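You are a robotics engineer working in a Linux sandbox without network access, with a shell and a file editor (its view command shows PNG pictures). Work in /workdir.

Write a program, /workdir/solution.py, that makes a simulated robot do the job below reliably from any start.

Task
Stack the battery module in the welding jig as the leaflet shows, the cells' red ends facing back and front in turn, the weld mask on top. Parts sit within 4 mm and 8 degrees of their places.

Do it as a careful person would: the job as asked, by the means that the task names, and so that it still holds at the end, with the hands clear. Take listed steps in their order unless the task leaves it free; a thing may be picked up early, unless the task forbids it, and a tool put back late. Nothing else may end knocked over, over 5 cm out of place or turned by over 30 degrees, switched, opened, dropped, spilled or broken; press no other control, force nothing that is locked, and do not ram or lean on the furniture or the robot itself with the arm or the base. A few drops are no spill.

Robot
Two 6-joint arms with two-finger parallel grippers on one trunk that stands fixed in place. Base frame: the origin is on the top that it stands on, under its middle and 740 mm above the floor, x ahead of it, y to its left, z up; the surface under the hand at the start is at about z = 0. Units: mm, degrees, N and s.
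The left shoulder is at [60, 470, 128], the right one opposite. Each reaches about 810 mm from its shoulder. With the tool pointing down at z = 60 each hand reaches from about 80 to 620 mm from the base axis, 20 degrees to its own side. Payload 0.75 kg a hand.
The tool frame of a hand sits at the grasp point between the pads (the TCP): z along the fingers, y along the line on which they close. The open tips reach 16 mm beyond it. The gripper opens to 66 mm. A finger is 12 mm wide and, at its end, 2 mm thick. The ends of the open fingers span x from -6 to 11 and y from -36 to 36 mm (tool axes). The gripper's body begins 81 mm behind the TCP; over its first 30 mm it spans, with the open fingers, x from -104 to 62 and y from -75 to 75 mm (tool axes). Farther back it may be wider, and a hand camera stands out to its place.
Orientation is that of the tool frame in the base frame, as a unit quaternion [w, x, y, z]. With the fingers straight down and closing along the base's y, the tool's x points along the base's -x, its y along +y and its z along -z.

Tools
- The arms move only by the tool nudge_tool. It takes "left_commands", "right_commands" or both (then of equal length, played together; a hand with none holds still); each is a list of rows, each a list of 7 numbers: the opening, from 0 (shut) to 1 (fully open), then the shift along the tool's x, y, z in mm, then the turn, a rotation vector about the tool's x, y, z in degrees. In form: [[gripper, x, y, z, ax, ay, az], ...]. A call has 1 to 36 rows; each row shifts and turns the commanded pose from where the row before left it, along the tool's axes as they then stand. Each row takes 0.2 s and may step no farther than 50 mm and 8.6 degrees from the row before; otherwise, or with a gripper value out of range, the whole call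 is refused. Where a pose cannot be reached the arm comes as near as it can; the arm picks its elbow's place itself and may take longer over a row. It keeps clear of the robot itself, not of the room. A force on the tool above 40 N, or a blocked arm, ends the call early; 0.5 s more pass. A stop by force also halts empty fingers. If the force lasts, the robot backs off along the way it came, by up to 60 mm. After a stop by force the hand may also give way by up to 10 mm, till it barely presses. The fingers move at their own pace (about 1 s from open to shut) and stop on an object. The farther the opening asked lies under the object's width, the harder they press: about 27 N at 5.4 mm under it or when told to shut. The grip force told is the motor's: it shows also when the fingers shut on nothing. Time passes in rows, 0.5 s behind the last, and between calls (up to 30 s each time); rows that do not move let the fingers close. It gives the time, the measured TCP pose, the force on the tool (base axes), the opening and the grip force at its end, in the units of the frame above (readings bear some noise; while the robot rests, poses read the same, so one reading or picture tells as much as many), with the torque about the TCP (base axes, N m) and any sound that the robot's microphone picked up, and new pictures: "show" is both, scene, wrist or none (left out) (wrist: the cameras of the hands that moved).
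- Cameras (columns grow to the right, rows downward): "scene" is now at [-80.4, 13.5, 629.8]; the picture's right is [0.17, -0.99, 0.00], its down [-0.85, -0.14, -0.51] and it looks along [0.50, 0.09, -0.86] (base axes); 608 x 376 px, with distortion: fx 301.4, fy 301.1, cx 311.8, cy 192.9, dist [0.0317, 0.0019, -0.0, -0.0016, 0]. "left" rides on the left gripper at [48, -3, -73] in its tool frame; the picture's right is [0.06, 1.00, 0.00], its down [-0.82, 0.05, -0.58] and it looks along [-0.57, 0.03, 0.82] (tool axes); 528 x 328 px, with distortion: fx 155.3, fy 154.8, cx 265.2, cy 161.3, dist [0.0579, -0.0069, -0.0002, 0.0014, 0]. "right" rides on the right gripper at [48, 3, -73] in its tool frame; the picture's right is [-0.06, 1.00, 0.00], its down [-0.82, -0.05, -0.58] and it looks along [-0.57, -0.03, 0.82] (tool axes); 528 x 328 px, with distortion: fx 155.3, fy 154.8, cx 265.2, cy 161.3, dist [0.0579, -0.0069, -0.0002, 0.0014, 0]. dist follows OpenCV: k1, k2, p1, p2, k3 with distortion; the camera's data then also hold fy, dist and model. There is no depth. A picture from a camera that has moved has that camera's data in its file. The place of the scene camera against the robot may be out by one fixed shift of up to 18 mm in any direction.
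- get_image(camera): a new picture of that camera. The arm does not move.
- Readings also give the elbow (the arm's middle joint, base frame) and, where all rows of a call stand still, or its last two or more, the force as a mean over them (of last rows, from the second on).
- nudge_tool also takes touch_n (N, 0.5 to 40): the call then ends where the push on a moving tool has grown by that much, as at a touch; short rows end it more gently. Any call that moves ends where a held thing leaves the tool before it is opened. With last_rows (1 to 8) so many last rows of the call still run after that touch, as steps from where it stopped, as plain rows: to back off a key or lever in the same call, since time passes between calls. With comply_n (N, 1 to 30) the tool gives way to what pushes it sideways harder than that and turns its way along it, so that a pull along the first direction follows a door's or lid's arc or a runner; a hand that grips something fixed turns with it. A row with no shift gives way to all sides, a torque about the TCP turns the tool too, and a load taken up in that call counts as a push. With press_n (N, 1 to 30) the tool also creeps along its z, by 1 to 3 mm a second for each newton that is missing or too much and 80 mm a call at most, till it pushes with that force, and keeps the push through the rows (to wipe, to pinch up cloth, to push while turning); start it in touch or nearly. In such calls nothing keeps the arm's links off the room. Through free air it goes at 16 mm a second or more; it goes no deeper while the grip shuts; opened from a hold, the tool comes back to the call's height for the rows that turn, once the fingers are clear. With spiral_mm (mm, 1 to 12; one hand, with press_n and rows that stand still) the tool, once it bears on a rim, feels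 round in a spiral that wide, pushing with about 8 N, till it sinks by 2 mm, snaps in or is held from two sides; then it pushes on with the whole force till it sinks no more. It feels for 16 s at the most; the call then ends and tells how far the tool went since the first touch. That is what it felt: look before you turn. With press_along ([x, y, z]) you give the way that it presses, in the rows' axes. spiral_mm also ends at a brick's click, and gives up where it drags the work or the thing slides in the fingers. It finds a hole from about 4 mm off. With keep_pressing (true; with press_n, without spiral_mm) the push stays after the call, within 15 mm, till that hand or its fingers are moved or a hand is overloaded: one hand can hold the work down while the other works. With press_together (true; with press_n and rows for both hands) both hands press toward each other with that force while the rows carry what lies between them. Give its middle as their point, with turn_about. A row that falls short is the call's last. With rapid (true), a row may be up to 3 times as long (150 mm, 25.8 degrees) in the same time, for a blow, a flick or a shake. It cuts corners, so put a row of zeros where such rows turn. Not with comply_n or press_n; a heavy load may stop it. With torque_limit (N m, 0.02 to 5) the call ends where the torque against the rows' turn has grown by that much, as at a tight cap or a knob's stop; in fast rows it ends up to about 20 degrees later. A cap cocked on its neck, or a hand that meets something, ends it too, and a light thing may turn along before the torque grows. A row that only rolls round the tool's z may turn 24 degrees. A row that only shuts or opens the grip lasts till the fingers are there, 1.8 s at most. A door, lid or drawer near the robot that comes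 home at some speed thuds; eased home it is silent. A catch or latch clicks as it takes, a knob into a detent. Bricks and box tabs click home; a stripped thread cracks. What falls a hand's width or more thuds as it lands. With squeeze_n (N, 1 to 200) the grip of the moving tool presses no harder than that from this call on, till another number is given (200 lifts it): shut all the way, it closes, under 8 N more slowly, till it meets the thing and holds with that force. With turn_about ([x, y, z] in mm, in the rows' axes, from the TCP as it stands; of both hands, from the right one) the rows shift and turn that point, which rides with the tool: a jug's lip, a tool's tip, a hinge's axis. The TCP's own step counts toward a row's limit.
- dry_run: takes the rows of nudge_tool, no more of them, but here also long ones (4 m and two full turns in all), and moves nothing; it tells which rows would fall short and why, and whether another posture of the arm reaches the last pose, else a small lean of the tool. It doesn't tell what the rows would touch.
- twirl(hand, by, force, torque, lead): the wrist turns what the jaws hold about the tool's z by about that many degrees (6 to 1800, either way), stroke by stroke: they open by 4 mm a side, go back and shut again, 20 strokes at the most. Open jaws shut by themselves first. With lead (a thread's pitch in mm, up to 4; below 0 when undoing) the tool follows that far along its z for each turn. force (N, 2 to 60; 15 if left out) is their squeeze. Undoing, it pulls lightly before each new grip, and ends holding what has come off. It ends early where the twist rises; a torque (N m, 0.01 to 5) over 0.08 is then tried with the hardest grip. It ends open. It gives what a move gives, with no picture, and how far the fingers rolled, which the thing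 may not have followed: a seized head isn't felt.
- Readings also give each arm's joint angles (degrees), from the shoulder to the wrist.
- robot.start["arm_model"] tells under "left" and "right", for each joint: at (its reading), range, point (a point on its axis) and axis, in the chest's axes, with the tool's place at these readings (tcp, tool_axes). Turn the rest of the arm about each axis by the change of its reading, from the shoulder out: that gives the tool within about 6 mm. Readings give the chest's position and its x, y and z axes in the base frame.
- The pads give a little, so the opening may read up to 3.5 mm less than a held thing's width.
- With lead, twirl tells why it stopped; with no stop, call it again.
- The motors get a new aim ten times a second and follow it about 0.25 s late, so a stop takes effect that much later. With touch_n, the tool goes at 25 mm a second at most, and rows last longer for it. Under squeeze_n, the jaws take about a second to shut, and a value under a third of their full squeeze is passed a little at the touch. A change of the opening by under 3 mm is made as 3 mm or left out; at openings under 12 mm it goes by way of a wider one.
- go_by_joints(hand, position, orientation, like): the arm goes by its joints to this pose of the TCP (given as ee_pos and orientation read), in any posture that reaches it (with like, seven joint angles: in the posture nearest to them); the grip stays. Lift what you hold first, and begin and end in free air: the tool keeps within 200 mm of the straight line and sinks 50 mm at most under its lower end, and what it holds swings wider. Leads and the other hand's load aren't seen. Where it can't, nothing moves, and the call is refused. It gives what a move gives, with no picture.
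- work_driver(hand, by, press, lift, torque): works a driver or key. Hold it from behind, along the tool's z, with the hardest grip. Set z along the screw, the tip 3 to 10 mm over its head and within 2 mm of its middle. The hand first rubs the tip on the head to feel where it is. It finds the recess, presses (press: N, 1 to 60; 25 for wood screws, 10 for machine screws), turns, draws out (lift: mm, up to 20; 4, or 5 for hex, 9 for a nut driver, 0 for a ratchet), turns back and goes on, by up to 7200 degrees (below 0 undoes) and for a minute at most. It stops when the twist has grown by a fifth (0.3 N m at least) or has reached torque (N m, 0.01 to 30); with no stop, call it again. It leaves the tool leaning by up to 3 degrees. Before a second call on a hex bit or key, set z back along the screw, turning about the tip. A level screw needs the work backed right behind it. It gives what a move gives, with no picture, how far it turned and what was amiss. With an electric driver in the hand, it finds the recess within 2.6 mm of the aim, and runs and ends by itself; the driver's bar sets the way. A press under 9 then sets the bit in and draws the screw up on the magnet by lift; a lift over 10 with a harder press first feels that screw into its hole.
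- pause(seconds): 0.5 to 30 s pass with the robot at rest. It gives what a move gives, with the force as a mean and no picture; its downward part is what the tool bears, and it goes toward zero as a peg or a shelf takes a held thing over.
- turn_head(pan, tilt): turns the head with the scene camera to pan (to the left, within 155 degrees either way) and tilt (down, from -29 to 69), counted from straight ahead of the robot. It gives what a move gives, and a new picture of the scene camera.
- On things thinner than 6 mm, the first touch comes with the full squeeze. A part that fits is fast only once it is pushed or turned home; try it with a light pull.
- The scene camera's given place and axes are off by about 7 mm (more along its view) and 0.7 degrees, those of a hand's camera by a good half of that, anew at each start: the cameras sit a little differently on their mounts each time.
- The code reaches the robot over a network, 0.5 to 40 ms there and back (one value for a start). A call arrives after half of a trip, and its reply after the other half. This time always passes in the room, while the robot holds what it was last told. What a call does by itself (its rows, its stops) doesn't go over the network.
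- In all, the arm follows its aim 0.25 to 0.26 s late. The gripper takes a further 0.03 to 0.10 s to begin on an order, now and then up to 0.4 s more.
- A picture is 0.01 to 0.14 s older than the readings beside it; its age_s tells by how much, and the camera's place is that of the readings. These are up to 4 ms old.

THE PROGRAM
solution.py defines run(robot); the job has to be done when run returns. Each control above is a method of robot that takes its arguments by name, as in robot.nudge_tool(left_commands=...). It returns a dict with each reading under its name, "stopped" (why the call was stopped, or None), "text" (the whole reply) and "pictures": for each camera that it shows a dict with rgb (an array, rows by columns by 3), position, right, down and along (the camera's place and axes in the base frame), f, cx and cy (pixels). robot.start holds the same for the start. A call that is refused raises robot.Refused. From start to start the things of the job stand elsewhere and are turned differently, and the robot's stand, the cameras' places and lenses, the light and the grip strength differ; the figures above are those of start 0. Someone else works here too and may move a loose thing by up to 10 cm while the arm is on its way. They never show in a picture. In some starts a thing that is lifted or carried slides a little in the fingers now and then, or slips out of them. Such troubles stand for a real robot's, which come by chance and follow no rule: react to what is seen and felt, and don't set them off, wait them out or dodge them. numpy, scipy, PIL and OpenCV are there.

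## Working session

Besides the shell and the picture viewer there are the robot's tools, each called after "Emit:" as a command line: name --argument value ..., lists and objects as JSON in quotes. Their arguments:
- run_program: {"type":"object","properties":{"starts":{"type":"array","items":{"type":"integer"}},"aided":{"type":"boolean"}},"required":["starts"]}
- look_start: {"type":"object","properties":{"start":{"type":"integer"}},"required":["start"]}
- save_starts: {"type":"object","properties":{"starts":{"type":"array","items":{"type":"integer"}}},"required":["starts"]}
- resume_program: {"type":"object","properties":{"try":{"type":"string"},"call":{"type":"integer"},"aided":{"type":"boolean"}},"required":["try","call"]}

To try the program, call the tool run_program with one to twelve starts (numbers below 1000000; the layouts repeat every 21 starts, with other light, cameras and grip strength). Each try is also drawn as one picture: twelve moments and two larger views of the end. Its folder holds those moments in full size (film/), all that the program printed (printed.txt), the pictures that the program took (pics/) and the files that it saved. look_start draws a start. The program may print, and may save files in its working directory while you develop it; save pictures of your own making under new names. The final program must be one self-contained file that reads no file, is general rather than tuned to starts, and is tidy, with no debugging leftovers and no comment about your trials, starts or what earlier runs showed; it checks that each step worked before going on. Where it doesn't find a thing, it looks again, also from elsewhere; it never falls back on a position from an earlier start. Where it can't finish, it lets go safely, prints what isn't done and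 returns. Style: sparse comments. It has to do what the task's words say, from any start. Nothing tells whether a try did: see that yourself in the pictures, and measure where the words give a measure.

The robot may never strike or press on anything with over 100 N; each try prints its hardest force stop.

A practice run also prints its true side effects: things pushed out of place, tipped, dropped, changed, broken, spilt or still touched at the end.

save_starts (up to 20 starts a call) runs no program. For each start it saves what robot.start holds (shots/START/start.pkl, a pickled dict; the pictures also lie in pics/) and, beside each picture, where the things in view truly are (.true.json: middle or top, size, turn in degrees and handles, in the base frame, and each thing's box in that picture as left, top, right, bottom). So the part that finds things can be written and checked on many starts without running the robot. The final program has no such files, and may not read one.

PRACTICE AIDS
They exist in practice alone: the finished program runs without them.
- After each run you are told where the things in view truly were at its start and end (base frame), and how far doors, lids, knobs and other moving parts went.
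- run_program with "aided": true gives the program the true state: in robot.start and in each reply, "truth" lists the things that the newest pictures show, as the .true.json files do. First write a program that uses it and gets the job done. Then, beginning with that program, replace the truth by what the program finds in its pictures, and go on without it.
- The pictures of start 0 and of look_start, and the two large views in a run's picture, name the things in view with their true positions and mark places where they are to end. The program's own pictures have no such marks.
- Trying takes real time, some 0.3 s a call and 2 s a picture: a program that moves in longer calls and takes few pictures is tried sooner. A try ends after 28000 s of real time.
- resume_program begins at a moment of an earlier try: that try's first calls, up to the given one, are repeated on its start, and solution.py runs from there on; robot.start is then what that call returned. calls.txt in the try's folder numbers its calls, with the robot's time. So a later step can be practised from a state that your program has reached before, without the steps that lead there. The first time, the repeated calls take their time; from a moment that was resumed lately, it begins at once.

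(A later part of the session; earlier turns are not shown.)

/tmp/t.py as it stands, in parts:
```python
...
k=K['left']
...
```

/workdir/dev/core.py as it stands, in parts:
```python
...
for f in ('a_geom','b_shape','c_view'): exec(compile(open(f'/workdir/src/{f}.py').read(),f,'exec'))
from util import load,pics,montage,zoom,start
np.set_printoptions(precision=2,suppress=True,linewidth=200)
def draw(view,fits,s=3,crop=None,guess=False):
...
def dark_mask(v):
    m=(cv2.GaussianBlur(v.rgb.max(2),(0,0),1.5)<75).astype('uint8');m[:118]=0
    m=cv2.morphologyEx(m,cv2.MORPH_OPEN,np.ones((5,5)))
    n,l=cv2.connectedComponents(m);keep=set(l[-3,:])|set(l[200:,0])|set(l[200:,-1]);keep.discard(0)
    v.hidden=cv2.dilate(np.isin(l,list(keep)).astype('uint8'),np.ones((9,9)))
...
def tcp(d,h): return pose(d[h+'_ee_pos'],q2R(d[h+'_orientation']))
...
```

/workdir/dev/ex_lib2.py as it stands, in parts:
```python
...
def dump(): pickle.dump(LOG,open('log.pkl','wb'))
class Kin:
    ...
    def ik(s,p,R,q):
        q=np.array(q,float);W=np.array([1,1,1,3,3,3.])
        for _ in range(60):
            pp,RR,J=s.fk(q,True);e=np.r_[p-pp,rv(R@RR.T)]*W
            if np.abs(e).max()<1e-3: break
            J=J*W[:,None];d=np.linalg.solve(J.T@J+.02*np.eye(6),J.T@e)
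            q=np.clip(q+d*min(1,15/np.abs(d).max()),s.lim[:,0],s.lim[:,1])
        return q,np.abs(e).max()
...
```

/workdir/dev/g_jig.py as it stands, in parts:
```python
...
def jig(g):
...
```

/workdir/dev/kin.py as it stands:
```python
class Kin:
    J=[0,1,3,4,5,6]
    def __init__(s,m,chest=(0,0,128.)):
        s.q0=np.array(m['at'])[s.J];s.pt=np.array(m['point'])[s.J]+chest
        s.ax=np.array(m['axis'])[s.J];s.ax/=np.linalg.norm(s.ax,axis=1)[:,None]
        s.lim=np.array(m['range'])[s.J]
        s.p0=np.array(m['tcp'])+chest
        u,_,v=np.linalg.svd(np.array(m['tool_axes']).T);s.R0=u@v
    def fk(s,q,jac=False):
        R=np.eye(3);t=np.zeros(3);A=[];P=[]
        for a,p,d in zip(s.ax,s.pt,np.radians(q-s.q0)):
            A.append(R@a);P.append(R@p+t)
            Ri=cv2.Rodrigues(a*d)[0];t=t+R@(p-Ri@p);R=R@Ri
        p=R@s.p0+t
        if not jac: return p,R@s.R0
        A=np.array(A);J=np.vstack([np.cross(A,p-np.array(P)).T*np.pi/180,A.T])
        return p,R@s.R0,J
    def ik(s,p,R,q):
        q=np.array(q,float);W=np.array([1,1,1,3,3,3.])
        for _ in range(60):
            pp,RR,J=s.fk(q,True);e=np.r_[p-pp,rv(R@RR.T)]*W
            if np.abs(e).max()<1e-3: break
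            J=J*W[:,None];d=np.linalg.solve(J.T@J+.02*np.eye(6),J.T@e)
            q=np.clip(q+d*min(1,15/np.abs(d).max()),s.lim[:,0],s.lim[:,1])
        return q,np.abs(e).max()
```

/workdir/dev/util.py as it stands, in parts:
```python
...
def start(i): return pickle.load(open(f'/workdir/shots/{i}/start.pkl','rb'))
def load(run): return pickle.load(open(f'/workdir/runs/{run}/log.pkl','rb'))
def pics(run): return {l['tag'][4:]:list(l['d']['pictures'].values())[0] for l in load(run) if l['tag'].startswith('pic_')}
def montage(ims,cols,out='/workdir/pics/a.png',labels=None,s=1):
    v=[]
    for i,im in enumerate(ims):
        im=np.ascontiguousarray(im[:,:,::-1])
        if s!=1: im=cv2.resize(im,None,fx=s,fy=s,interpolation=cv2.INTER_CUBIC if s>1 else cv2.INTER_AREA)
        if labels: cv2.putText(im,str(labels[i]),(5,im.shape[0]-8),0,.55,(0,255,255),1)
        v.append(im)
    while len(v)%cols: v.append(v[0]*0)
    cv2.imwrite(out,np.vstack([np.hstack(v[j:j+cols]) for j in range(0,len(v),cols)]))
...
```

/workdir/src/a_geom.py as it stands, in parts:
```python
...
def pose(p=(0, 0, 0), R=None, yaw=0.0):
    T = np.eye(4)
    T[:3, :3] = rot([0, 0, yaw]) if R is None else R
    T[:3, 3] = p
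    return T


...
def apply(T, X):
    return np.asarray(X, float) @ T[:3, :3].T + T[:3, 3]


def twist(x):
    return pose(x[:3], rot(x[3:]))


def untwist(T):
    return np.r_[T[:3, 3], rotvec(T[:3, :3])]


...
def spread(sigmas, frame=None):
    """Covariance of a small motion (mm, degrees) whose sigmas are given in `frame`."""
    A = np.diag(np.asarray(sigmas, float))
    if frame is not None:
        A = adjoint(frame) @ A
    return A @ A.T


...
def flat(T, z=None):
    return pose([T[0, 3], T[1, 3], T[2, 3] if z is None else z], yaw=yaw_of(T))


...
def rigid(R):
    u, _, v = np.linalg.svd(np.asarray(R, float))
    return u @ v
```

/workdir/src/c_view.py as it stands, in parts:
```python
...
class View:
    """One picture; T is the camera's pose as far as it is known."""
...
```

```bash
cd /workdir; cat > dev/an7.py <<'E'
from core import *
from g_jig import jig
g=dict(BL=153.5,BW=55.6,BH=12,PI=98.2,PO=127.75,PW=40.2,PH=123.1,WI=29.5,WO=40.5,WH=72.1,SP=33,SD=34.6,SW=2.3,PY=115.4,NH=158,NR=4)
S=jig(g)
out={}
for run,J in (('007_start10',pose([251,-29,0])),('007_start17',pose([238,-18,0]))):
    L=load(run);st=start(int(run.split('start')[1]));k=Kin(st['arm_model']['right'])
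    rec=[];last=None;q=np.array(st['right_joint angles'])[Kin.J]
    for l in L:
        if l['h']!='right': continue
        d=l['d'];qr=np.array(d['right_joint angles'])[Kin.J];qc,_=k.ik(l['cp'],l['cR'],qr)
        qf,_=k.ik(tcp(d,'right')[:3,3],tcp(d,'right')[:3,:3],qr)
        r=dict(tag=l['tag'],qr=qr,qf=qf,qc=qc,T=tcp(d,'right'),cmd=pose(l['cp'],l['cR']),t=d['time'],F=d['right_contact_force'],M=d['right_moment'])
        if d.get('pictures'):
            v=View(d['pictures']['right']);dark_mask(v);T=inv(v.T)@J
            f=Fit(v,S,T,spread([10,10,6,2.5,2.5,2.5],inv(T)))
            f=Fit(v,S,f.T,spread([10,10,6,2.5,2.5,2.5],inv(T)),wide=False)
            r.update(cam=v.T,fit=f.T,cov=f.cov,score=f.score,seen=f.seen,age=d['pictures']['right']['age_s'])
        rec.append(r)
    out[run]=rec
pickle.dump(out,open('/workdir/dev/an7.pkl','wb'))
for run,rec in out.items():
    print(run)
    for r in rec:
        if r['tag'][:4] in('dith','hold'): print(r['tag'],r['qf']-r['qc'],(r['T'][:3,3]-r['cmd'][:3,3]),round(r.get('score',0),2))
E
cd dev; time python3 an7.py
```

```text
007_start10
hold [-0.13  0.77 -0.05 -0.12 -0.23 -0.01] [ 2.09  1.25 -5.81] 0
hold [-0.11  0.74 -0.02 -0.12 -0.23  0.  ] [ 1.89  1.15 -5.71] 0
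hold [-0.1   0.71 -0.01 -0.12 -0.2   0.01] [ 1.79  1.05 -5.51] 0
hold [-0.11  0.62  0.1  -0.12 -0.23  0.  ] [ 1.69  0.65 -5.41] 0
hold [-0.12  0.53  0.21 -0.07 -0.36 -0.01] [ 1.59  0.65 -5.31] 0
hold [-0.11  0.51  0.21 -0.07 -0.33 -0.12] [ 1.49  0.55 -5.11] 0
dith0 [-0.03 -0.13  0.32 -0.1   0.09  0.08] [-0.17 -1.64 -0.69] 0.57
dith0 [ 0.23 -0.13  0.3  -0.14 -0.29  0.21] [-1.25  0.4  -0.52] 0.62
dith0 [-0.09  0.3   0.26  0.06 -0.03  0.06] [ 0.33 -0.53 -3.78] 0.57
dith0 [ 0.13 -0.02 -0.22 -0.08  0.21  0.09] [-0.68  0.32  1.34] 0.59
dith0 [-0.17  0.42  0.32 -0.17 -0.    0.04] [ 1.54 -1.28 -5.01] 0.59
dith0 [-0.02  0.15  0.19 -0.13 -0.25  0.12] [ 0.71  0.14 -2.19] 0.59
dith1 [ 0.03  0.17  0.18 -0.02 -0.21 -0.07] [-0.05  0.35 -2.3 ] 0.58
dith1 [ 0.    0.25  0.21 -0.15 -0.17 -0.16] [ 0.51 -0.1  -3.02] 0.58
dith1 [-0.01  0.05  0.42  0.03 -0.04 -0.13] [-0.5  -1.22 -2.6 ] 0.6
dith1 [-0.02  0.26 -0.13  0.12  0.12  0.04] [-0.09  0.41 -1.34] 0.59
dith1 [ 0.02  0.16  0.3   0.01 -0.32  0.18] [-0.02  0.31 -2.81] 0.56
dith1 [ 0.07  0.46  0.23 -0.03 -0.18  0.06] [-0.3   0.43 -4.86] 0.57
dith2 [ 0.14  0.34  0.29 -0.02 -0.14  0.21] [-0.99  0.27 -4.18] 0.57
dith2 [ 0.12  0.05  0.16 -0.14  0.15  0.23] [-0.87 -0.75 -1.15] 0.55
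dith2 [ 0.    0.11  0.15 -0.14  0.07  0.13] [ 0.14 -0.78 -1.62] 0.58
dith2 [ 0.15  0.09 -0.04 -0.14 -0.08  0.31] [-0.42  0.74 -0.51] 0.58
dith2 [ 0.02  0.42  0.13 -0.28 -0.13  0.04] [ 1.04  0.23 -3.94] 0.59
dith2 [ 0.06  0.33  0.01 -0.22  0.   -0.06] [ 0.47  0.21 -2.64] 0.58
dith3 [-0.04  0.12  0.15 -0.16 -0.15 -0.09] [ 0.85 -0.26 -1.69] 0.57
dith3 [-0.05  0.05  0.22 -0.09 -0.11 -0.16] [ 0.47 -0.58 -1.51] 0.58
dith3 [ 0.01  0.34  0.03 -0.12  0.28 -0.05] [ 0.02 -0.76 -2.79] 0.56
dith3 [-0.03  0.25  0.32 -0.12 -0.28 -0.01] [ 0.65 -0.09 -3.72] 0.58
dith3 [-0.03  0.02  0.15 -0.01 -0.15 -0.22] [ 0.24 -0.1  -0.92] 0.53
dith3 [ 0.03  0.26  0.21 -0.15 -0.36 -0.08] [ 0.63  0.58 -3.18] 0.56
007_start17
hold [-0.03  1.36 -0.66 -0.89  0.71 -0.14] [ 3.69  0.05 -7.31] 0
hold [-0.06  1.24 -0.56 -0.85  0.62 -0.17] [ 3.69 -0.15 -6.91] 0
hold [-0.05  1.25 -0.62 -0.85  0.67 -0.27] [ 3.59 -0.05 -6.71] 0
hold [-0.02  1.24 -0.65 -0.85  0.71 -0.25] [ 3.39 -0.05 -6.41] 0
hold [ 0.    1.24 -0.65 -0.85  0.72 -0.22] [ 3.19  0.05 -6.41] 0
hold [-0.    1.15 -0.56 -0.8   0.6  -0.23] [ 3.09  0.05 -6.21] 0
dith0 [-0.    0.17 -0.1  -0.6   0.49  0.21] [ 1.43 -1.95 -0.79] 0.55
dith0 [ 0.21  0.3   0.17 -0.68  0.05  0.31] [ 0.45 -0.6  -3.22] 0.56
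dith0 [ 0.02  0.89 -0.32 -0.4   0.12  0.16] [ 1.93  1.07 -5.38] 0.56
dith0 [ 0.29  0.42 -0.01 -0.42  0.02  0.24] [-0.58  0.72 -3.36] 0.57
dith0 [ 0.22  0.73  0.21 -0.51  0.28  0.42] [-0.26 -0.68 -6.91] 0.56
dith0 [ 0.19  0.53  0.08 -0.42  0.11  0.2 ] [ 0.01  0.04 -4.59] 0.57
dith1 [ 0.09  0.19  0.16 -0.47  0.21  0.33] [ 0.35 -1.35 -2.4 ] 0.56
dith1 [ 0.03  0.53 -0.4  -0.42  0.54  0.19] [ 1.21 -0.4  -2.02] 0.57
dith1 [ 0.    0.68 -0.37 -0.48  0.16 -0.01] [ 2.1   0.68 -3.4 ] 0.57
dith1 [ 0.29  0.41  0.41 -0.69  0.05  0.23] [-0.39 -1.09 -5.44] 0.57
dith1 [ 0.08  0.68 -0.23 -0.64  0.27  0.22] [ 1.78 -0.09 -4.01] 0.55
dith1 [ 0.04  0.6  -0.1  -0.65 -0.01  0.02] [ 2.2   0.13 -4.16] 0.57
dith2 [ 0.27  0.52 -0.27 -0.58  0.12  0.21] [ 0.41  1.07 -2.59] 0.57
dith2 [ 0.35  0.51 -0.34 -0.65  0.2   0.35] [-0.07  1.15 -2.25] 0.55
dith2 [ 0.12  0.57 -0.22 -0.39  0.23  0.24] [ 0.64  0.32 -3.42] 0.6
dith2 [ 0.07  0.47 -0.09 -0.53  0.17  0.11] [ 1.28 -0.36 -3.21] 0.58
dith2 [ 0.25  0.63 -0.28 -0.53  0.34  0.25] [ 0.14  0.64 -3.44] 0.56
dith2 [ 0.27  0.74 -0.21 -0.73  0.1   0.26] [ 0.97  1.01 -4.64] 0.56
dith3 [ 0.16  0.42  0.38 -0.51 -0.21  0.22] [ 0.45 -0.26 -5.29] 0.59
dith3 [ 0.03  0.22  0.17 -0.59  0.04 -0.21] [ 1.48 -1.18 -2.61] 0.57
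dith3 [ 0.08  0.11  0.02 -0.54  0.32 -0.22] [ 0.72 -1.46 -0.89] 0.55
dith3 [ 0.27  0.35  0.02 -0.68  0.31  0.27] [-0.15 -0.69 -2.82] 0.58
dith3 [ 0.09  0.53  0.12 -0.68  0.32 -0.01] [ 1.14 -1.6  -4.72] 0.56
dith3 [ 0.06  0.21  0.09 -0.6   0.22 -0.05] [ 1.03 -1.52 -2.08] 0.58
real	1m19.677s
user	1m36.015s
sys	0m3.244s
```

```bash
cd /workdir/dev; cat > an7b.py <<'E'
from core import *
import matplotlib; matplotlib.use('Agg'); import matplotlib.pyplot as plt
out=pickle.load(open('an7.pkl','rb'))
fig,ax=plt.subplots(4,6,figsize=(20,12))
for i,(run,rec) in enumerate(out.items()):
    R=[r for r in rec if r['tag']=='ramp'];k=Kin(start(int(run.split('start')[1]))['arm_model']['right'])
    qc=np.array([r['qc'] for r in R]);qf=np.array([r['qf'] for r in R])
    # true joint change from the camera
    M=np.mean([inv(r['T'])@r['cam'] for r in R],0);M[:3,:3]=rigid(M[:3,:3])
    J0=R[0]['cam']@R[0]['fit']
    dq=[]
    for r in R:
        Tt=J0@inv(r['fit'])@inv(M);q,_=k.ik(Tt[:3,3],Tt[:3,:3],r['qf']);dq.append(q-r['qf'])
    dq=np.array(dq)
    for j in range(6):
        ax[2*i,j].plot(qc[:,j]-qc[0,j],qf[:,j]-qc[0,j],'.-');ax[2*i,j].grid();ax[2*i,j].set_title(f'J{j+1} read vs cmd')
        ax[2*i+1,j].plot(qf[:,j]-qc[0,j],dq[:,j],'.-');ax[2*i+1,j].grid();ax[2*i+1,j].set_title('true-read vs read')
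plt.tight_layout();plt.savefig('/workdir/pics/a.png',dpi=70)
E
python3 an7b.py
```

```text
Traceback (most recent call last):
  File "/workdir/dev/an7b.py", line 2, in <module>
    import matplotlib; matplotlib.use('Agg'); import matplotlib.pyplot as plt
    ^^^^^^^^^^^^^^^^^
ModuleNotFoundError: No module named 'matplotlib'
```

View /workdir/pics/a.png

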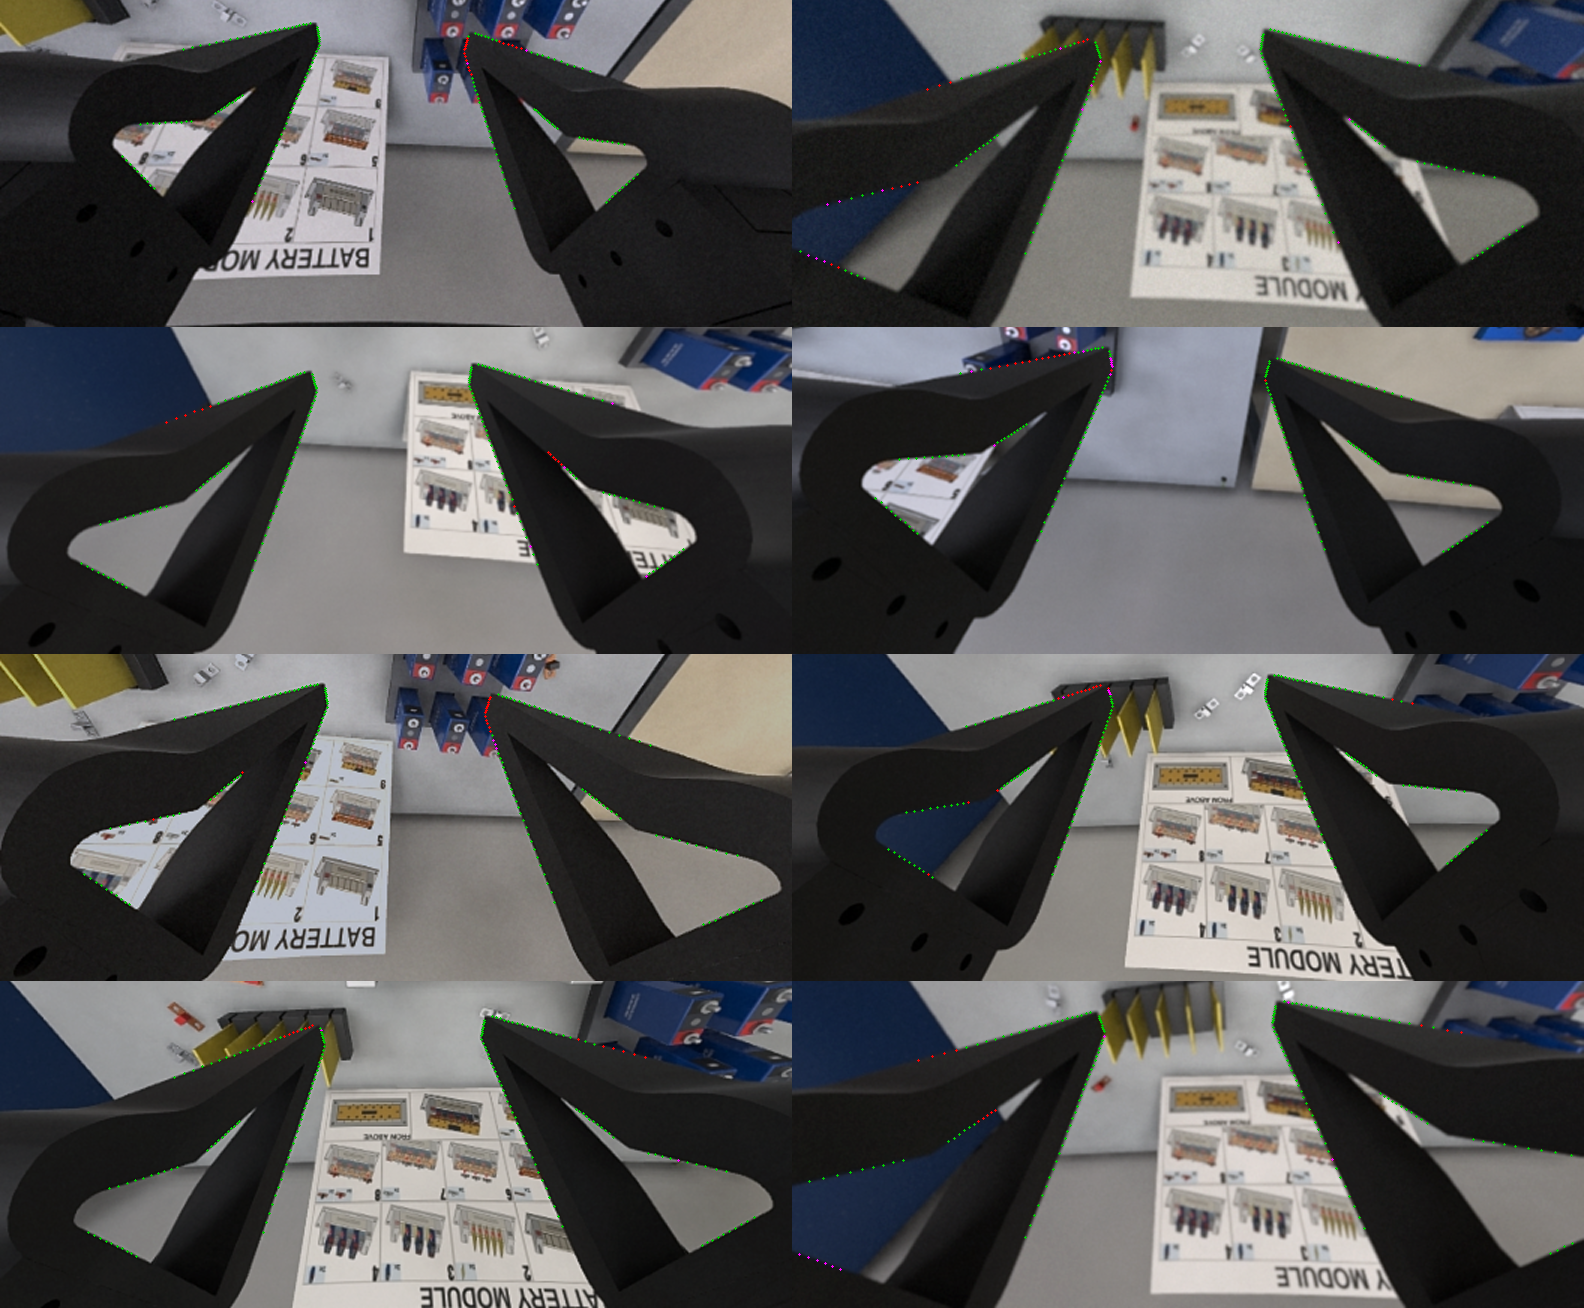

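```bash
cd /workdir/dev; cat >> util.py <<'E'
def plot(series,title='',w=260,h=220):
    im=np.full((h,w,3),255,'uint8');X=np.concatenate([s[0] for s in series]);Y=np.concatenate([s[1] for s in series])
    x0,x1,y0,y1=X.min(),X.max()+1e-6,Y.min(),Y.max()+1e-6
    for (x,y),c in zip(series,[(255,0,0),(0,0,255),(0,150,0),(200,0,200),(0,150,150),(90,90,90)]):
        P=np.c_[40+(np.array(x)-x0)/(x1-x0)*(w-50),h-20-(np.array(y)-y0)/(y1-y0)*(h-40)].astype(np.int32)
        cv2.polylines(im,[P],False,c,1,cv2.LINE_AA)
        for p in P: cv2.circle(im,tuple(p.tolist()),2,c,-1)
    for t,p in ((f'{y1:.2f}',(0,24)),(f'{y0:.2f}',(0,h-20)),(f'{x0:.2f}',(30,h-4)),(f'{x1:.2f}',(w-45,h-4)),(title,(50,12))): cv2.putText(im,t,p,0,.4,(0,0,0),1)
    return im
E
sed -i 's/from util import load,pics,montage,zoom,start/from util import load,pics,montage,zoom,start,plot/' core.py
cat > an7b.py <<'E'
from core import *
out=pickle.load(open('an7.pkl','rb'));ims=[]
for i,(run,rec) in enumerate(out.items()):
    R=[r for r in rec if r['tag']=='ramp'];k=Kin(start(int(run.split('start')[1]))['arm_model']['right'])
    qc=np.array([r['qc'] for r in R]);qf=np.array([r['qf'] for r in R])
    M=np.mean([inv(r['T'])@r['cam'] for r in R],0);M[:3,:3]=rigid(M[:3,:3])
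    J0=R[0]['cam']@R[0]['fit']
    dq=[]
    for r in R:
        Tt=J0@inv(r['fit'])@inv(M);q,_=k.ik(Tt[:3,3],Tt[:3,:3],r['qf']);dq.append(q-r['qf'])
    dq=np.array(dq)
    ims+=[plot([(qc[:,j]-qc[0,j],qf[:,j]-qc[0,j])],f'J{j+1} read vs cmd') for j in range(6)]
    ims+=[plot([(qf[:,j]-qc[0,j],dq[:,j])],'true-read vs read') for j in range(6)]
montage(ims,6)
E
python3 an7b.py
```

```text
(no output)
```

View /workdir/pics/a.png

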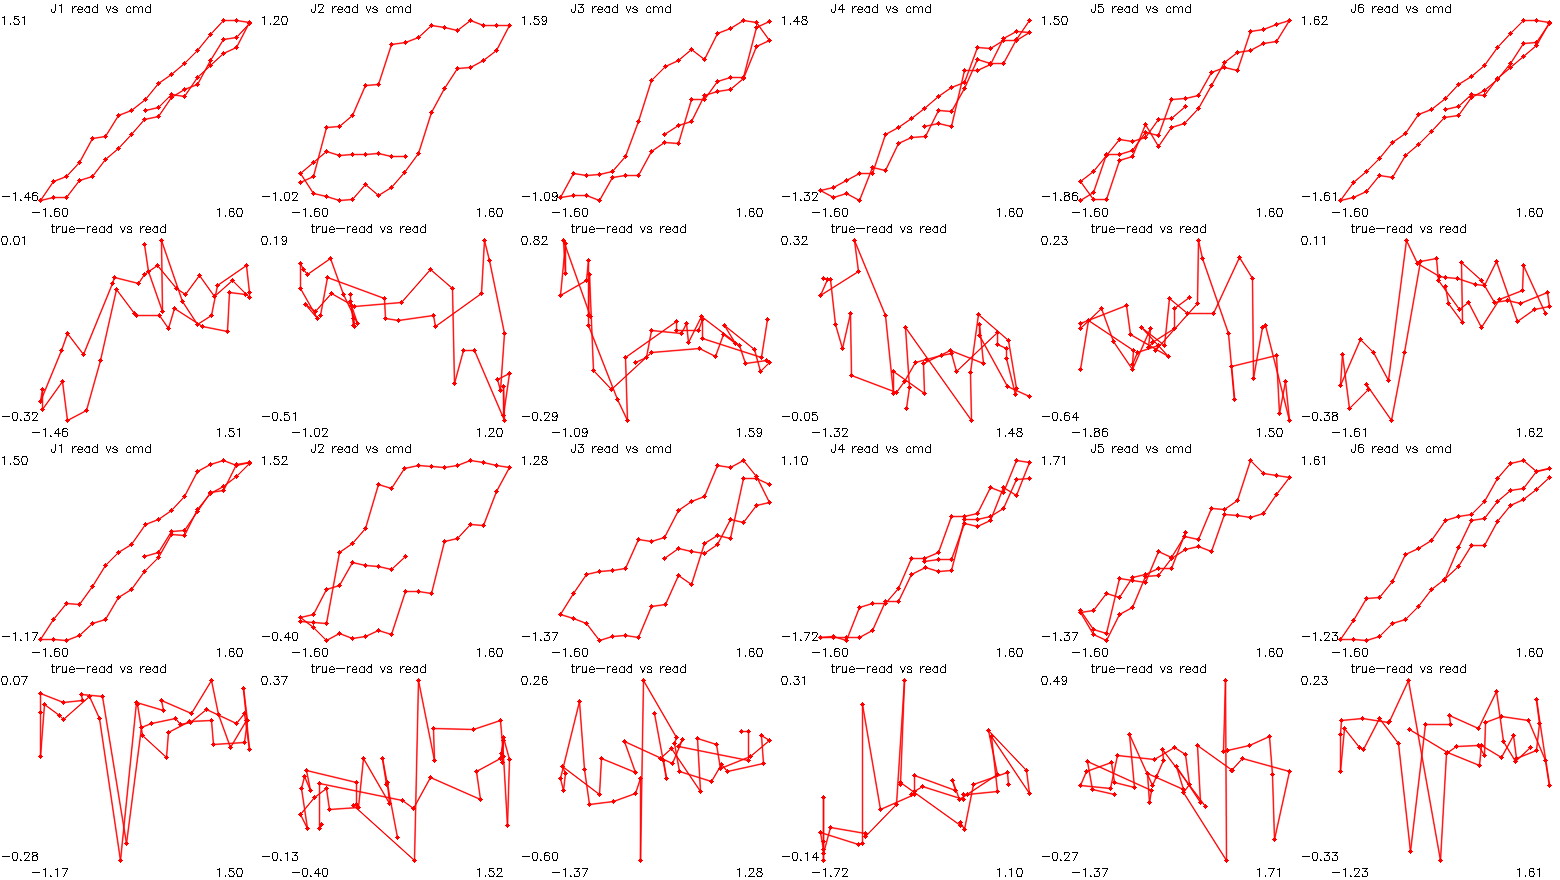

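```bash
cd /workdir/dev; cat > an7c.py <<'E'
from core import *
from g_jig import jig
g=dict(BL=153.5,BW=55.6,BH=12,PI=98.2,PO=127.75,PW=40.2,PH=123.1,WI=29.5,WO=40.5,WH=72.1,SP=33,SD=34.6,SW=2.3,PY=115.4,NH=158,NR=4)
S=jig(g)
out=pickle.load(open('an7.pkl','rb'));ims=[];pi=[]
for i,(run,rec) in enumerate(out.items()):
    R=[r for r in rec if r['tag']=='ramp' or r['tag'][:4]=='dith']
    E=np.array([untwist(r['cam']@r['fit']@pose([0,0,80])) for r in R])
    ims+=[plot([(np.arange(len(E)),E[:,j])],'xyzabc'[j]) for j in range(6)]
    print(np.sqrt(np.diag(R[0]['cov'])),np.array([r['score'] for r in R[:41]]))
    L=[l for l in load(run) if l['tag']=='ramp']
    for n in (8,22) if i==0 else (18,19):
        v=View(L[n]['d']['pictures']['right']);dark_mask(v);f=Fit(v,S,R[n]['fit'],spread([1,1,1,.5,.5,.5]),wide=False);pi.append(draw(v,[f],2,(64,0,400,200)))
montage(ims,6);montage(pi,2,'/workdir/pics/b.png')
E
python3 an7c.py
```

```text
[0.15 0.25 0.23 0.2  0.1  0.06] [0.58 0.58 0.58 0.58 0.59 0.6  0.58 0.57 0.58 0.58 0.58 0.59 0.59 0.58 0.6  0.59 0.59 0.58 0.58 0.6  0.57 0.58 0.59 0.6  0.57 0.57 0.58 0.58 0.59 0.58 0.58 0.59 0.58 0.58 0.58 0.59 0.59 0.58 0.58
 0.57 0.58]
[0.12 0.2  0.19 0.18 0.09 0.05] [0.55 0.55 0.55 0.55 0.56 0.58 0.58 0.58 0.59 0.58 0.59 0.58 0.58 0.59 0.57 0.56 0.56 0.55 0.55 0.54 0.57 0.59 0.6  0.6  0.6  0.59 0.59 0.59 0.59 0.59 0.58 0.58 0.55 0.55 0.56 0.55 0.56 0.58 0.58
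 0.58 0.58]
```

View /workdir/pics/a.png

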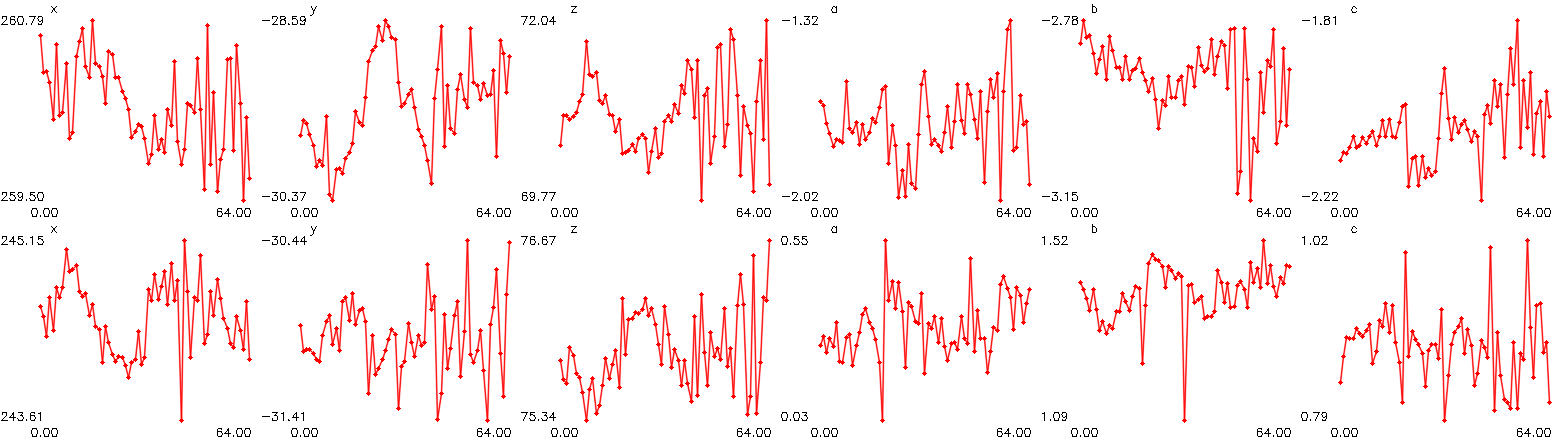

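View /workdir/pics/b.png

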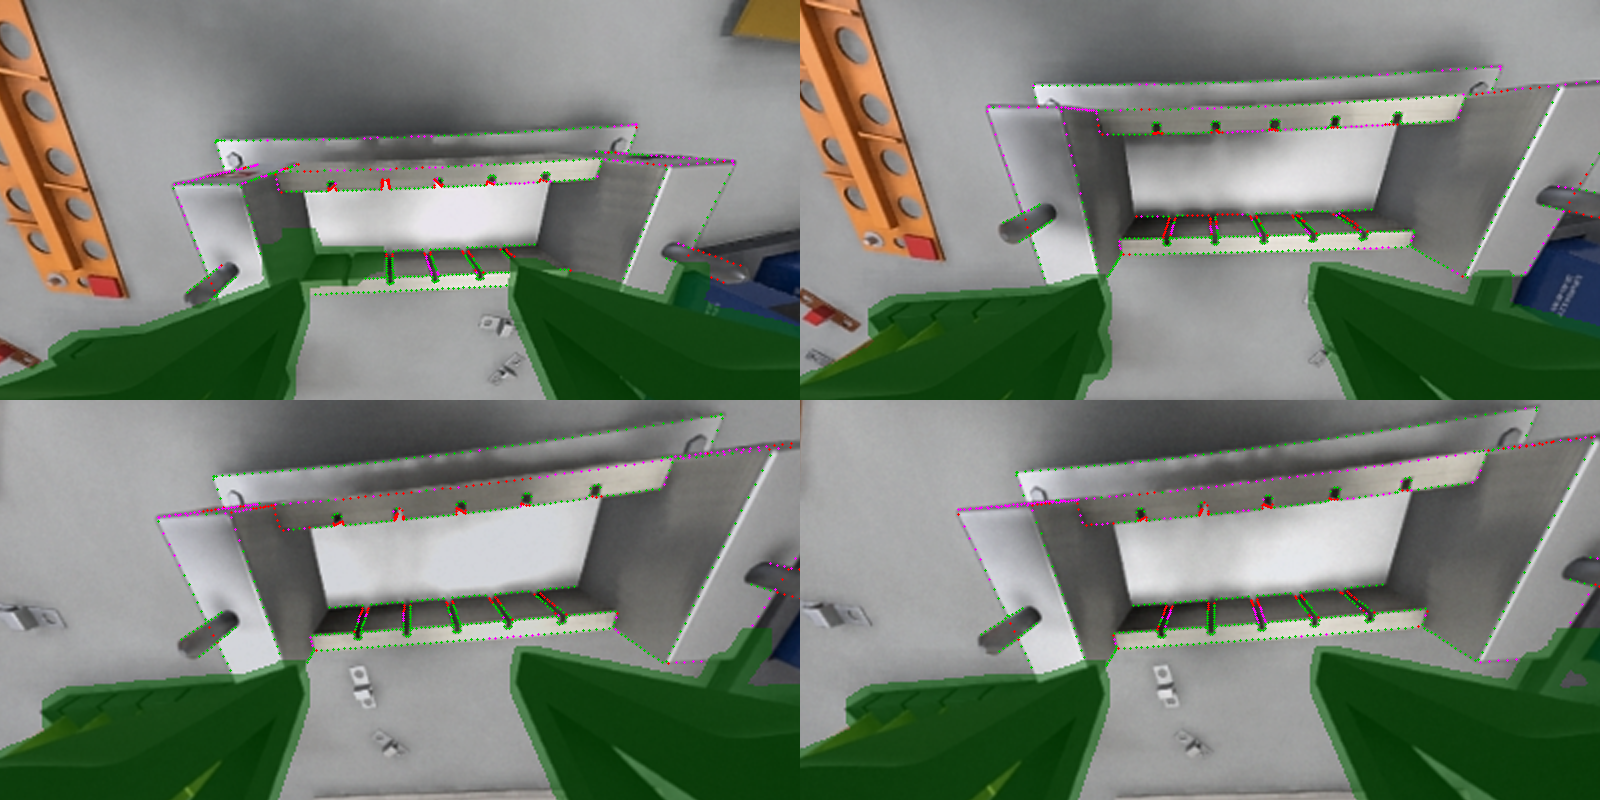

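```bash
cd /workdir/dev; cat > an7d.py <<'E'
from core import *
from scipy.optimize import least_squares
out=pickle.load(open('an7.pkl','rb'))
for run,rec in out.items():
    k=Kin(start(int(run.split('start')[1]))['arm_model']['right'])
    R=[r for r in rec if r['tag']=='cal' and r['score']>.42]
    print(run,len(R),np.array([r['score'] for r in rec if r['tag']=='cal']))
    M=np.mean([inv(r['T'])@r['cam'] for r in R],0);M[:3,:3]=rigid(M[:3,:3])
    def chain(q):
        Rr=np.eye(3);t=np.zeros(3);A=[];P=[]
        for a,p,d in zip(k.ax,k.pt,np.radians(q-k.q0)):
            A.append(Rr@a);P.append(Rr@p+t);Ri=cv2.Rodrigues(a*d)[0];t=t+Rr@(p-Ri@p);Rr=Rr@Ri
        return np.array(A),np.array(P),pose(Rr@k.p0+t,Rr@k.R0)
    def torque(q):
        A,P,T=chain(q)
        ms=[(1,(P[1]+P[2])/2,.8),(2,P[2]+(P[4]-P[2])*.45,.75),(5,apply(T,[-10,0,-120]),.9)]
        tau=np.zeros(6)
        for j,c,m in ms:
            for i in range(j+1): tau[i]+=A[i]@np.cross(c-P[i],[0,0,-m*9.81])/1000
        return tau
    for r in R: r['tau']=torque(r['qf']);r['sg']=np.tanh((r['qc']-r['qf']-np.array([0,-.3,-.1,0,0,0]))/.2)
    print(np.array([r['tau'] for r in R]).std(0),np.array([r['tau'] for r in R]).mean(0))
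    for name,sig in (('offsets',dict(o=2)),('off+mount',dict(o=2,m=1)),('+flex',dict(o=2,m=1,f=1)),('+flex+backl',dict(o=2,m=1,f=1,b=.3)),('+flex+gain',dict(o=2,m=1,f=1,g=.02)),('+flex+base',dict(o=2,m=1,f=1,B=1)),('all',dict(o=2,m=1,f=1,B=1,b=.3,g=.02))):
        s=np.r_[[30,30,5],[sig.get('o',0)]*6,np.array([3,3,4,.4,.4,.4])*sig.get('m',0),np.array([0,.3,.3,1,1,1])*sig.get('f',0),[sig.get('b',0)]*6,[sig.get('g',0)]*6,np.array([2,2,2,.5,.5,.5])*sig.get('B',0)]
        J0=flat(R[0]['cam']@R[0]['fit'],0)
        def res(z,raw=False):
            x=z*s;J=J0@pose([x[0],x[1],0],yaw=x[2]);o=[]
            for r in R:
                q=r['qf']+x[3:9]+x[15:21]*r['tau']+x[21:27]*r['sg']+x[27:33]*(r['qf']-R[0]['qf'])
                C=pose([60,-470,0])@twist(x[33:39])@pose([-60,470,0])@chain(q)[2]@M@twist(x[9:15])
                e=untwist(inv(J@pose([0,0,80]))@C@r['fit']@pose([0,0,80]))
                o.append(e if raw else e/np.array([.5,.5,.5,.2,.2,.15]))
            return np.array(o) if raw else np.r_[np.ravel(o),z]
        f=least_squares(res,np.zeros(len(s)),loss='soft_l1');x=f.x*s;E=res(f.x,True)
        print(name,'rms',np.sqrt((E**2).mean(0)),'med',np.median(np.abs(E),0)*1.48);print('   off',x[3:9],'mount',x[9:15],'flex',x[15:21],'bl',x[21:27],'gain',x[27:33]*100,'base',x[33:])
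E
python3 an7d.py
```

```text
007_start10 24 [0.62 0.57 0.7  0.66 0.57 0.66 0.57 0.63 0.7  0.67 0.6  0.64 0.59 0.65 0.56 0.57 0.6  0.62 0.6  0.61 0.63 0.61 0.51 0.65]
[0.   1.23 0.11 0.12 0.1  0.02] [ 0.    5.64  3.76 -0.01  0.14  0.  ]
offsets rms [1.97 2.79 1.01 0.39 0.29 0.14] med [2.56 3.75 1.04 0.39 0.28 0.16]
   off [-1.   -1.05 -0.05  3.23  1.03 -2.95] mount [0. 0. 0. 0. 0. 0.] flex [0. 0. 0. 0. 0. 0.] bl [0. 0. 0. 0. 0. 0.] gain [0. 0. 0. 0. 0. 0.] base [0. 0. 0. 0. 0. 0.]
off+mount rms [0.95 1.73 1.01 0.34 0.23 0.1 ] med [0.8  1.86 1.03 0.39 0.18 0.08]
   off [-0.98 -0.82  0.22  3.21  0.59 -2.91] mount [-1.76 -0.76 -4.31 -0.16  0.18  0.06] flex [0. 0. 0. 0. 0. 0.] bl [0. 0. 0. 0. 0. 0.] gain [0. 0. 0. 0. 0. 0.] base [0. 0. 0. 0. 0. 0.]
+flex rms [0.81 1.74 0.92 0.33 0.26 0.09] med [0.64 2.04 0.85 0.41 0.2  0.12]
   off [-1.   -0.45  2.52  3.23  0.44 -3.02] mount [-1.71 -0.24 -5.36 -0.13  0.18  0.06] flex [-0.   -0.03 -0.63 -0.58  0.05  0.44] bl [0. 0. 0. 0. 0. 0.] gain [0. 0. 0. 0. 0. 0.] base [0. 0. 0. 0. 0. 0.]
+flex+backl rms [0.69 1.48 0.94 0.31 0.29 0.1 ] med [0.67 1.79 0.76 0.39 0.2  0.1 ]
   off [-1.02 -0.86  2.58  3.23  0.35 -3.18] mount [-1.57 -0.1  -5.9  -0.1   0.16  0.05] flex [-0.    0.   -0.55 -0.43 -0.37  0.35] bl [ 0.11  0.05  0.03  0.24  0.06 -0.02] gain [0. 0. 0. 0. 0. 0.] base [0. 0. 0. 0. 0. 0.]
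+flex+gain rms [0.43 0.33 0.57 0.29 0.28 0.13] med [0.36 0.4  0.54 0.31 0.24 0.1 ]
   off [-0.98 -0.57  0.49  3.22  1.41 -2.73] mount [-1.7  -2.37 -2.78 -0.08  0.21  0.08] flex [-0.    0.06 -0.43 -0.96 -0.37  0.42] bl [ 0.  0. -0.  0. -0. -0.] gain [ 1.26  1.8   2.93 -0.33  1.09  0.04] base [0. 0. 0. 0. 0. 0.]
+flex+base rms [0.51 1.49 0.91 0.25 0.17 0.12] med [0.62 1.9  0.82 0.22 0.14 0.13]
   off [-0.98 -0.71  0.2   2.76 -0.07 -3.31] mount [-1.5  -3.28 -0.63 -0.07  0.19  0.06] flex [ 0.   -0.07 -0.1  -0.55  0.19  0.76] bl [-0.  0.  0.  0. -0.  0.] gain [-0.  0. -0. -0.  0.  0.] base [ 0.06 -0.03 10.31 -0.92  1.18 -0.05]
all rms [0.28 0.26 0.4  0.23 0.17 0.09] med [0.25 0.22 0.3  0.24 0.14 0.09]
   off [-0.94 -1.52 -0.91  2.79  0.67 -2.88] mount [-1.58 -3.81  0.09 -0.1   0.2   0.07] flex [ 0.    0.12 -0.08  0.07  0.41  0.56] bl [ 0.02  0.01  0.03  0.02  0.01 -0.03] gain [0.65 0.83 2.88 1.04 1.67 0.02] base [ 0.06 -0.04  8.15 -1.06  1.03 -0.05]
007_start17 24 [0.57 0.56 0.63 0.6  0.58 0.61 0.64 0.64 0.6  0.62 0.58 0.62 0.54 0.59 0.59 0.6  0.57 0.62 0.57 0.62 0.64 0.63 0.49 0.6 ]
[0.   1.23 0.11 0.12 0.1  0.02] [ 0.    5.68  3.76 -0.01  0.14  0.  ]
offsets rms [1.43 2.68 1.32 0.5  0.16 0.22] med [1.68 2.7  1.12 0.47 0.14 0.27]
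   off [ 0.42  0.12 -1.1  -1.4   0.59  1.58] mount [0. 0. 0. 0. 0. 0.] flex [0. 0. 0. 0. 0. 0.] bl [0. 0. 0. 0. 0. 0.] gain [0. 0. 0. 0. 0. 0.] base [0. 0. 0. 0. 0. 0.]
off+mount rms [0.79 1.69 1.19 0.48 0.17 0.15] med [0.62 1.98 1.03 0.37 0.13 0.12]
   off [ 0.37  0.1  -0.35 -1.33 -0.06  1.14] mount [-1.33  3.12 -2.56 -0.14 -0.08  0.02] flex [0. 0. 0. 0. 0. 0.] bl [0. 0. 0. 0. 0. 0.] gain [0. 0. 0. 0. 0. 0.] base [0. 0. 0. 0. 0. 0.]
+flex rms [0.8  1.66 1.14 0.5  0.18 0.14] med [0.48 2.01 0.77 0.39 0.14 0.11]
   off [ 0.38 -0.34  1.02 -1.35 -0.22  1.24] mount [-1.29  3.33 -2.86 -0.12 -0.09  0.01] flex [-0.    0.03 -0.26 -0.14  0.16  0.41] bl [0. 0. 0. 0. 0. 0.] gain [0. 0. 0. 0. 0. 0.] base [0. 0. 0. 0. 0. 0.]
+flex+backl rms [0.78 1.48 1.21 0.49 0.19 0.14] med [0.49 1.72 0.62 0.47 0.19 0.12]
   off [ 0.39 -0.35  0.74 -1.74 -0.11  1.3 ] mount [-1.39  3.17 -2.86 -0.13 -0.11  0.  ] flex [-0.    0.03 -0.19 -0.09 -0.05  0.41] bl [0.01 0.04 0.05 0.4  0.14 0.03] gain [0. 0. 0. 0. 0. 0.] base [0. 0. 0. 0. 0. 0.]
+flex+gain rms [0.42 0.33 1.08 0.46 0.21 0.19] med [0.23 0.32 0.59 0.41 0.14 0.16]
   off [ 0.41 -0.82 -0.14 -1.36  0.86  1.39] mount [-1.27  0.63  0.45 -0.08 -0.07  0.03] flex [-0.    0.16 -0.29 -0.39 -0.25  0.4 ] bl [ 0. -0. -0.  0.  0. -0.] gain [1.79 1.29 2.65 0.05 0.65 0.02] base [0. 0. 0. 0. 0. 0.]
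+flex+base rms [0.52 1.51 1.15 0.46 0.12 0.13] med [0.46 2.03 0.81 0.22 0.14 0.1 ]
   off [ 0.38 -0.12  0.06 -1.38 -0.9   1.09] mount [-1.27 -0.19  2.32 -0.12 -0.07  0.02] flex [ 0.   -0.03 -0.03  0.09  0.4   0.45] bl [ 0.  0.  0.  0.  0. -0.] gain [ 0.  0.  0. -0. -0. -0.] base [-0.05 -0.03 11.6  -0.81  0.47  0.02]
all rms [0.29 0.29 1.11 0.44 0.13 0.15] med [0.16 0.25 0.38 0.26 0.13 0.09]
   off [ 0.41 -0.84 -0.9  -1.43  0.03  1.35] mount [-1.36 -0.88  3.11 -0.12 -0.05  0.04] flex [ 0.    0.13 -0.09  0.39  0.54  0.54] bl [-0.    0.03 -0.01  0.11  0.    0.  ] gain [ 0.89  0.93  2.83  0.75  1.35 -0.  ] base [-0.05 -0.04  8.89 -0.96  0.34  0.02]
```

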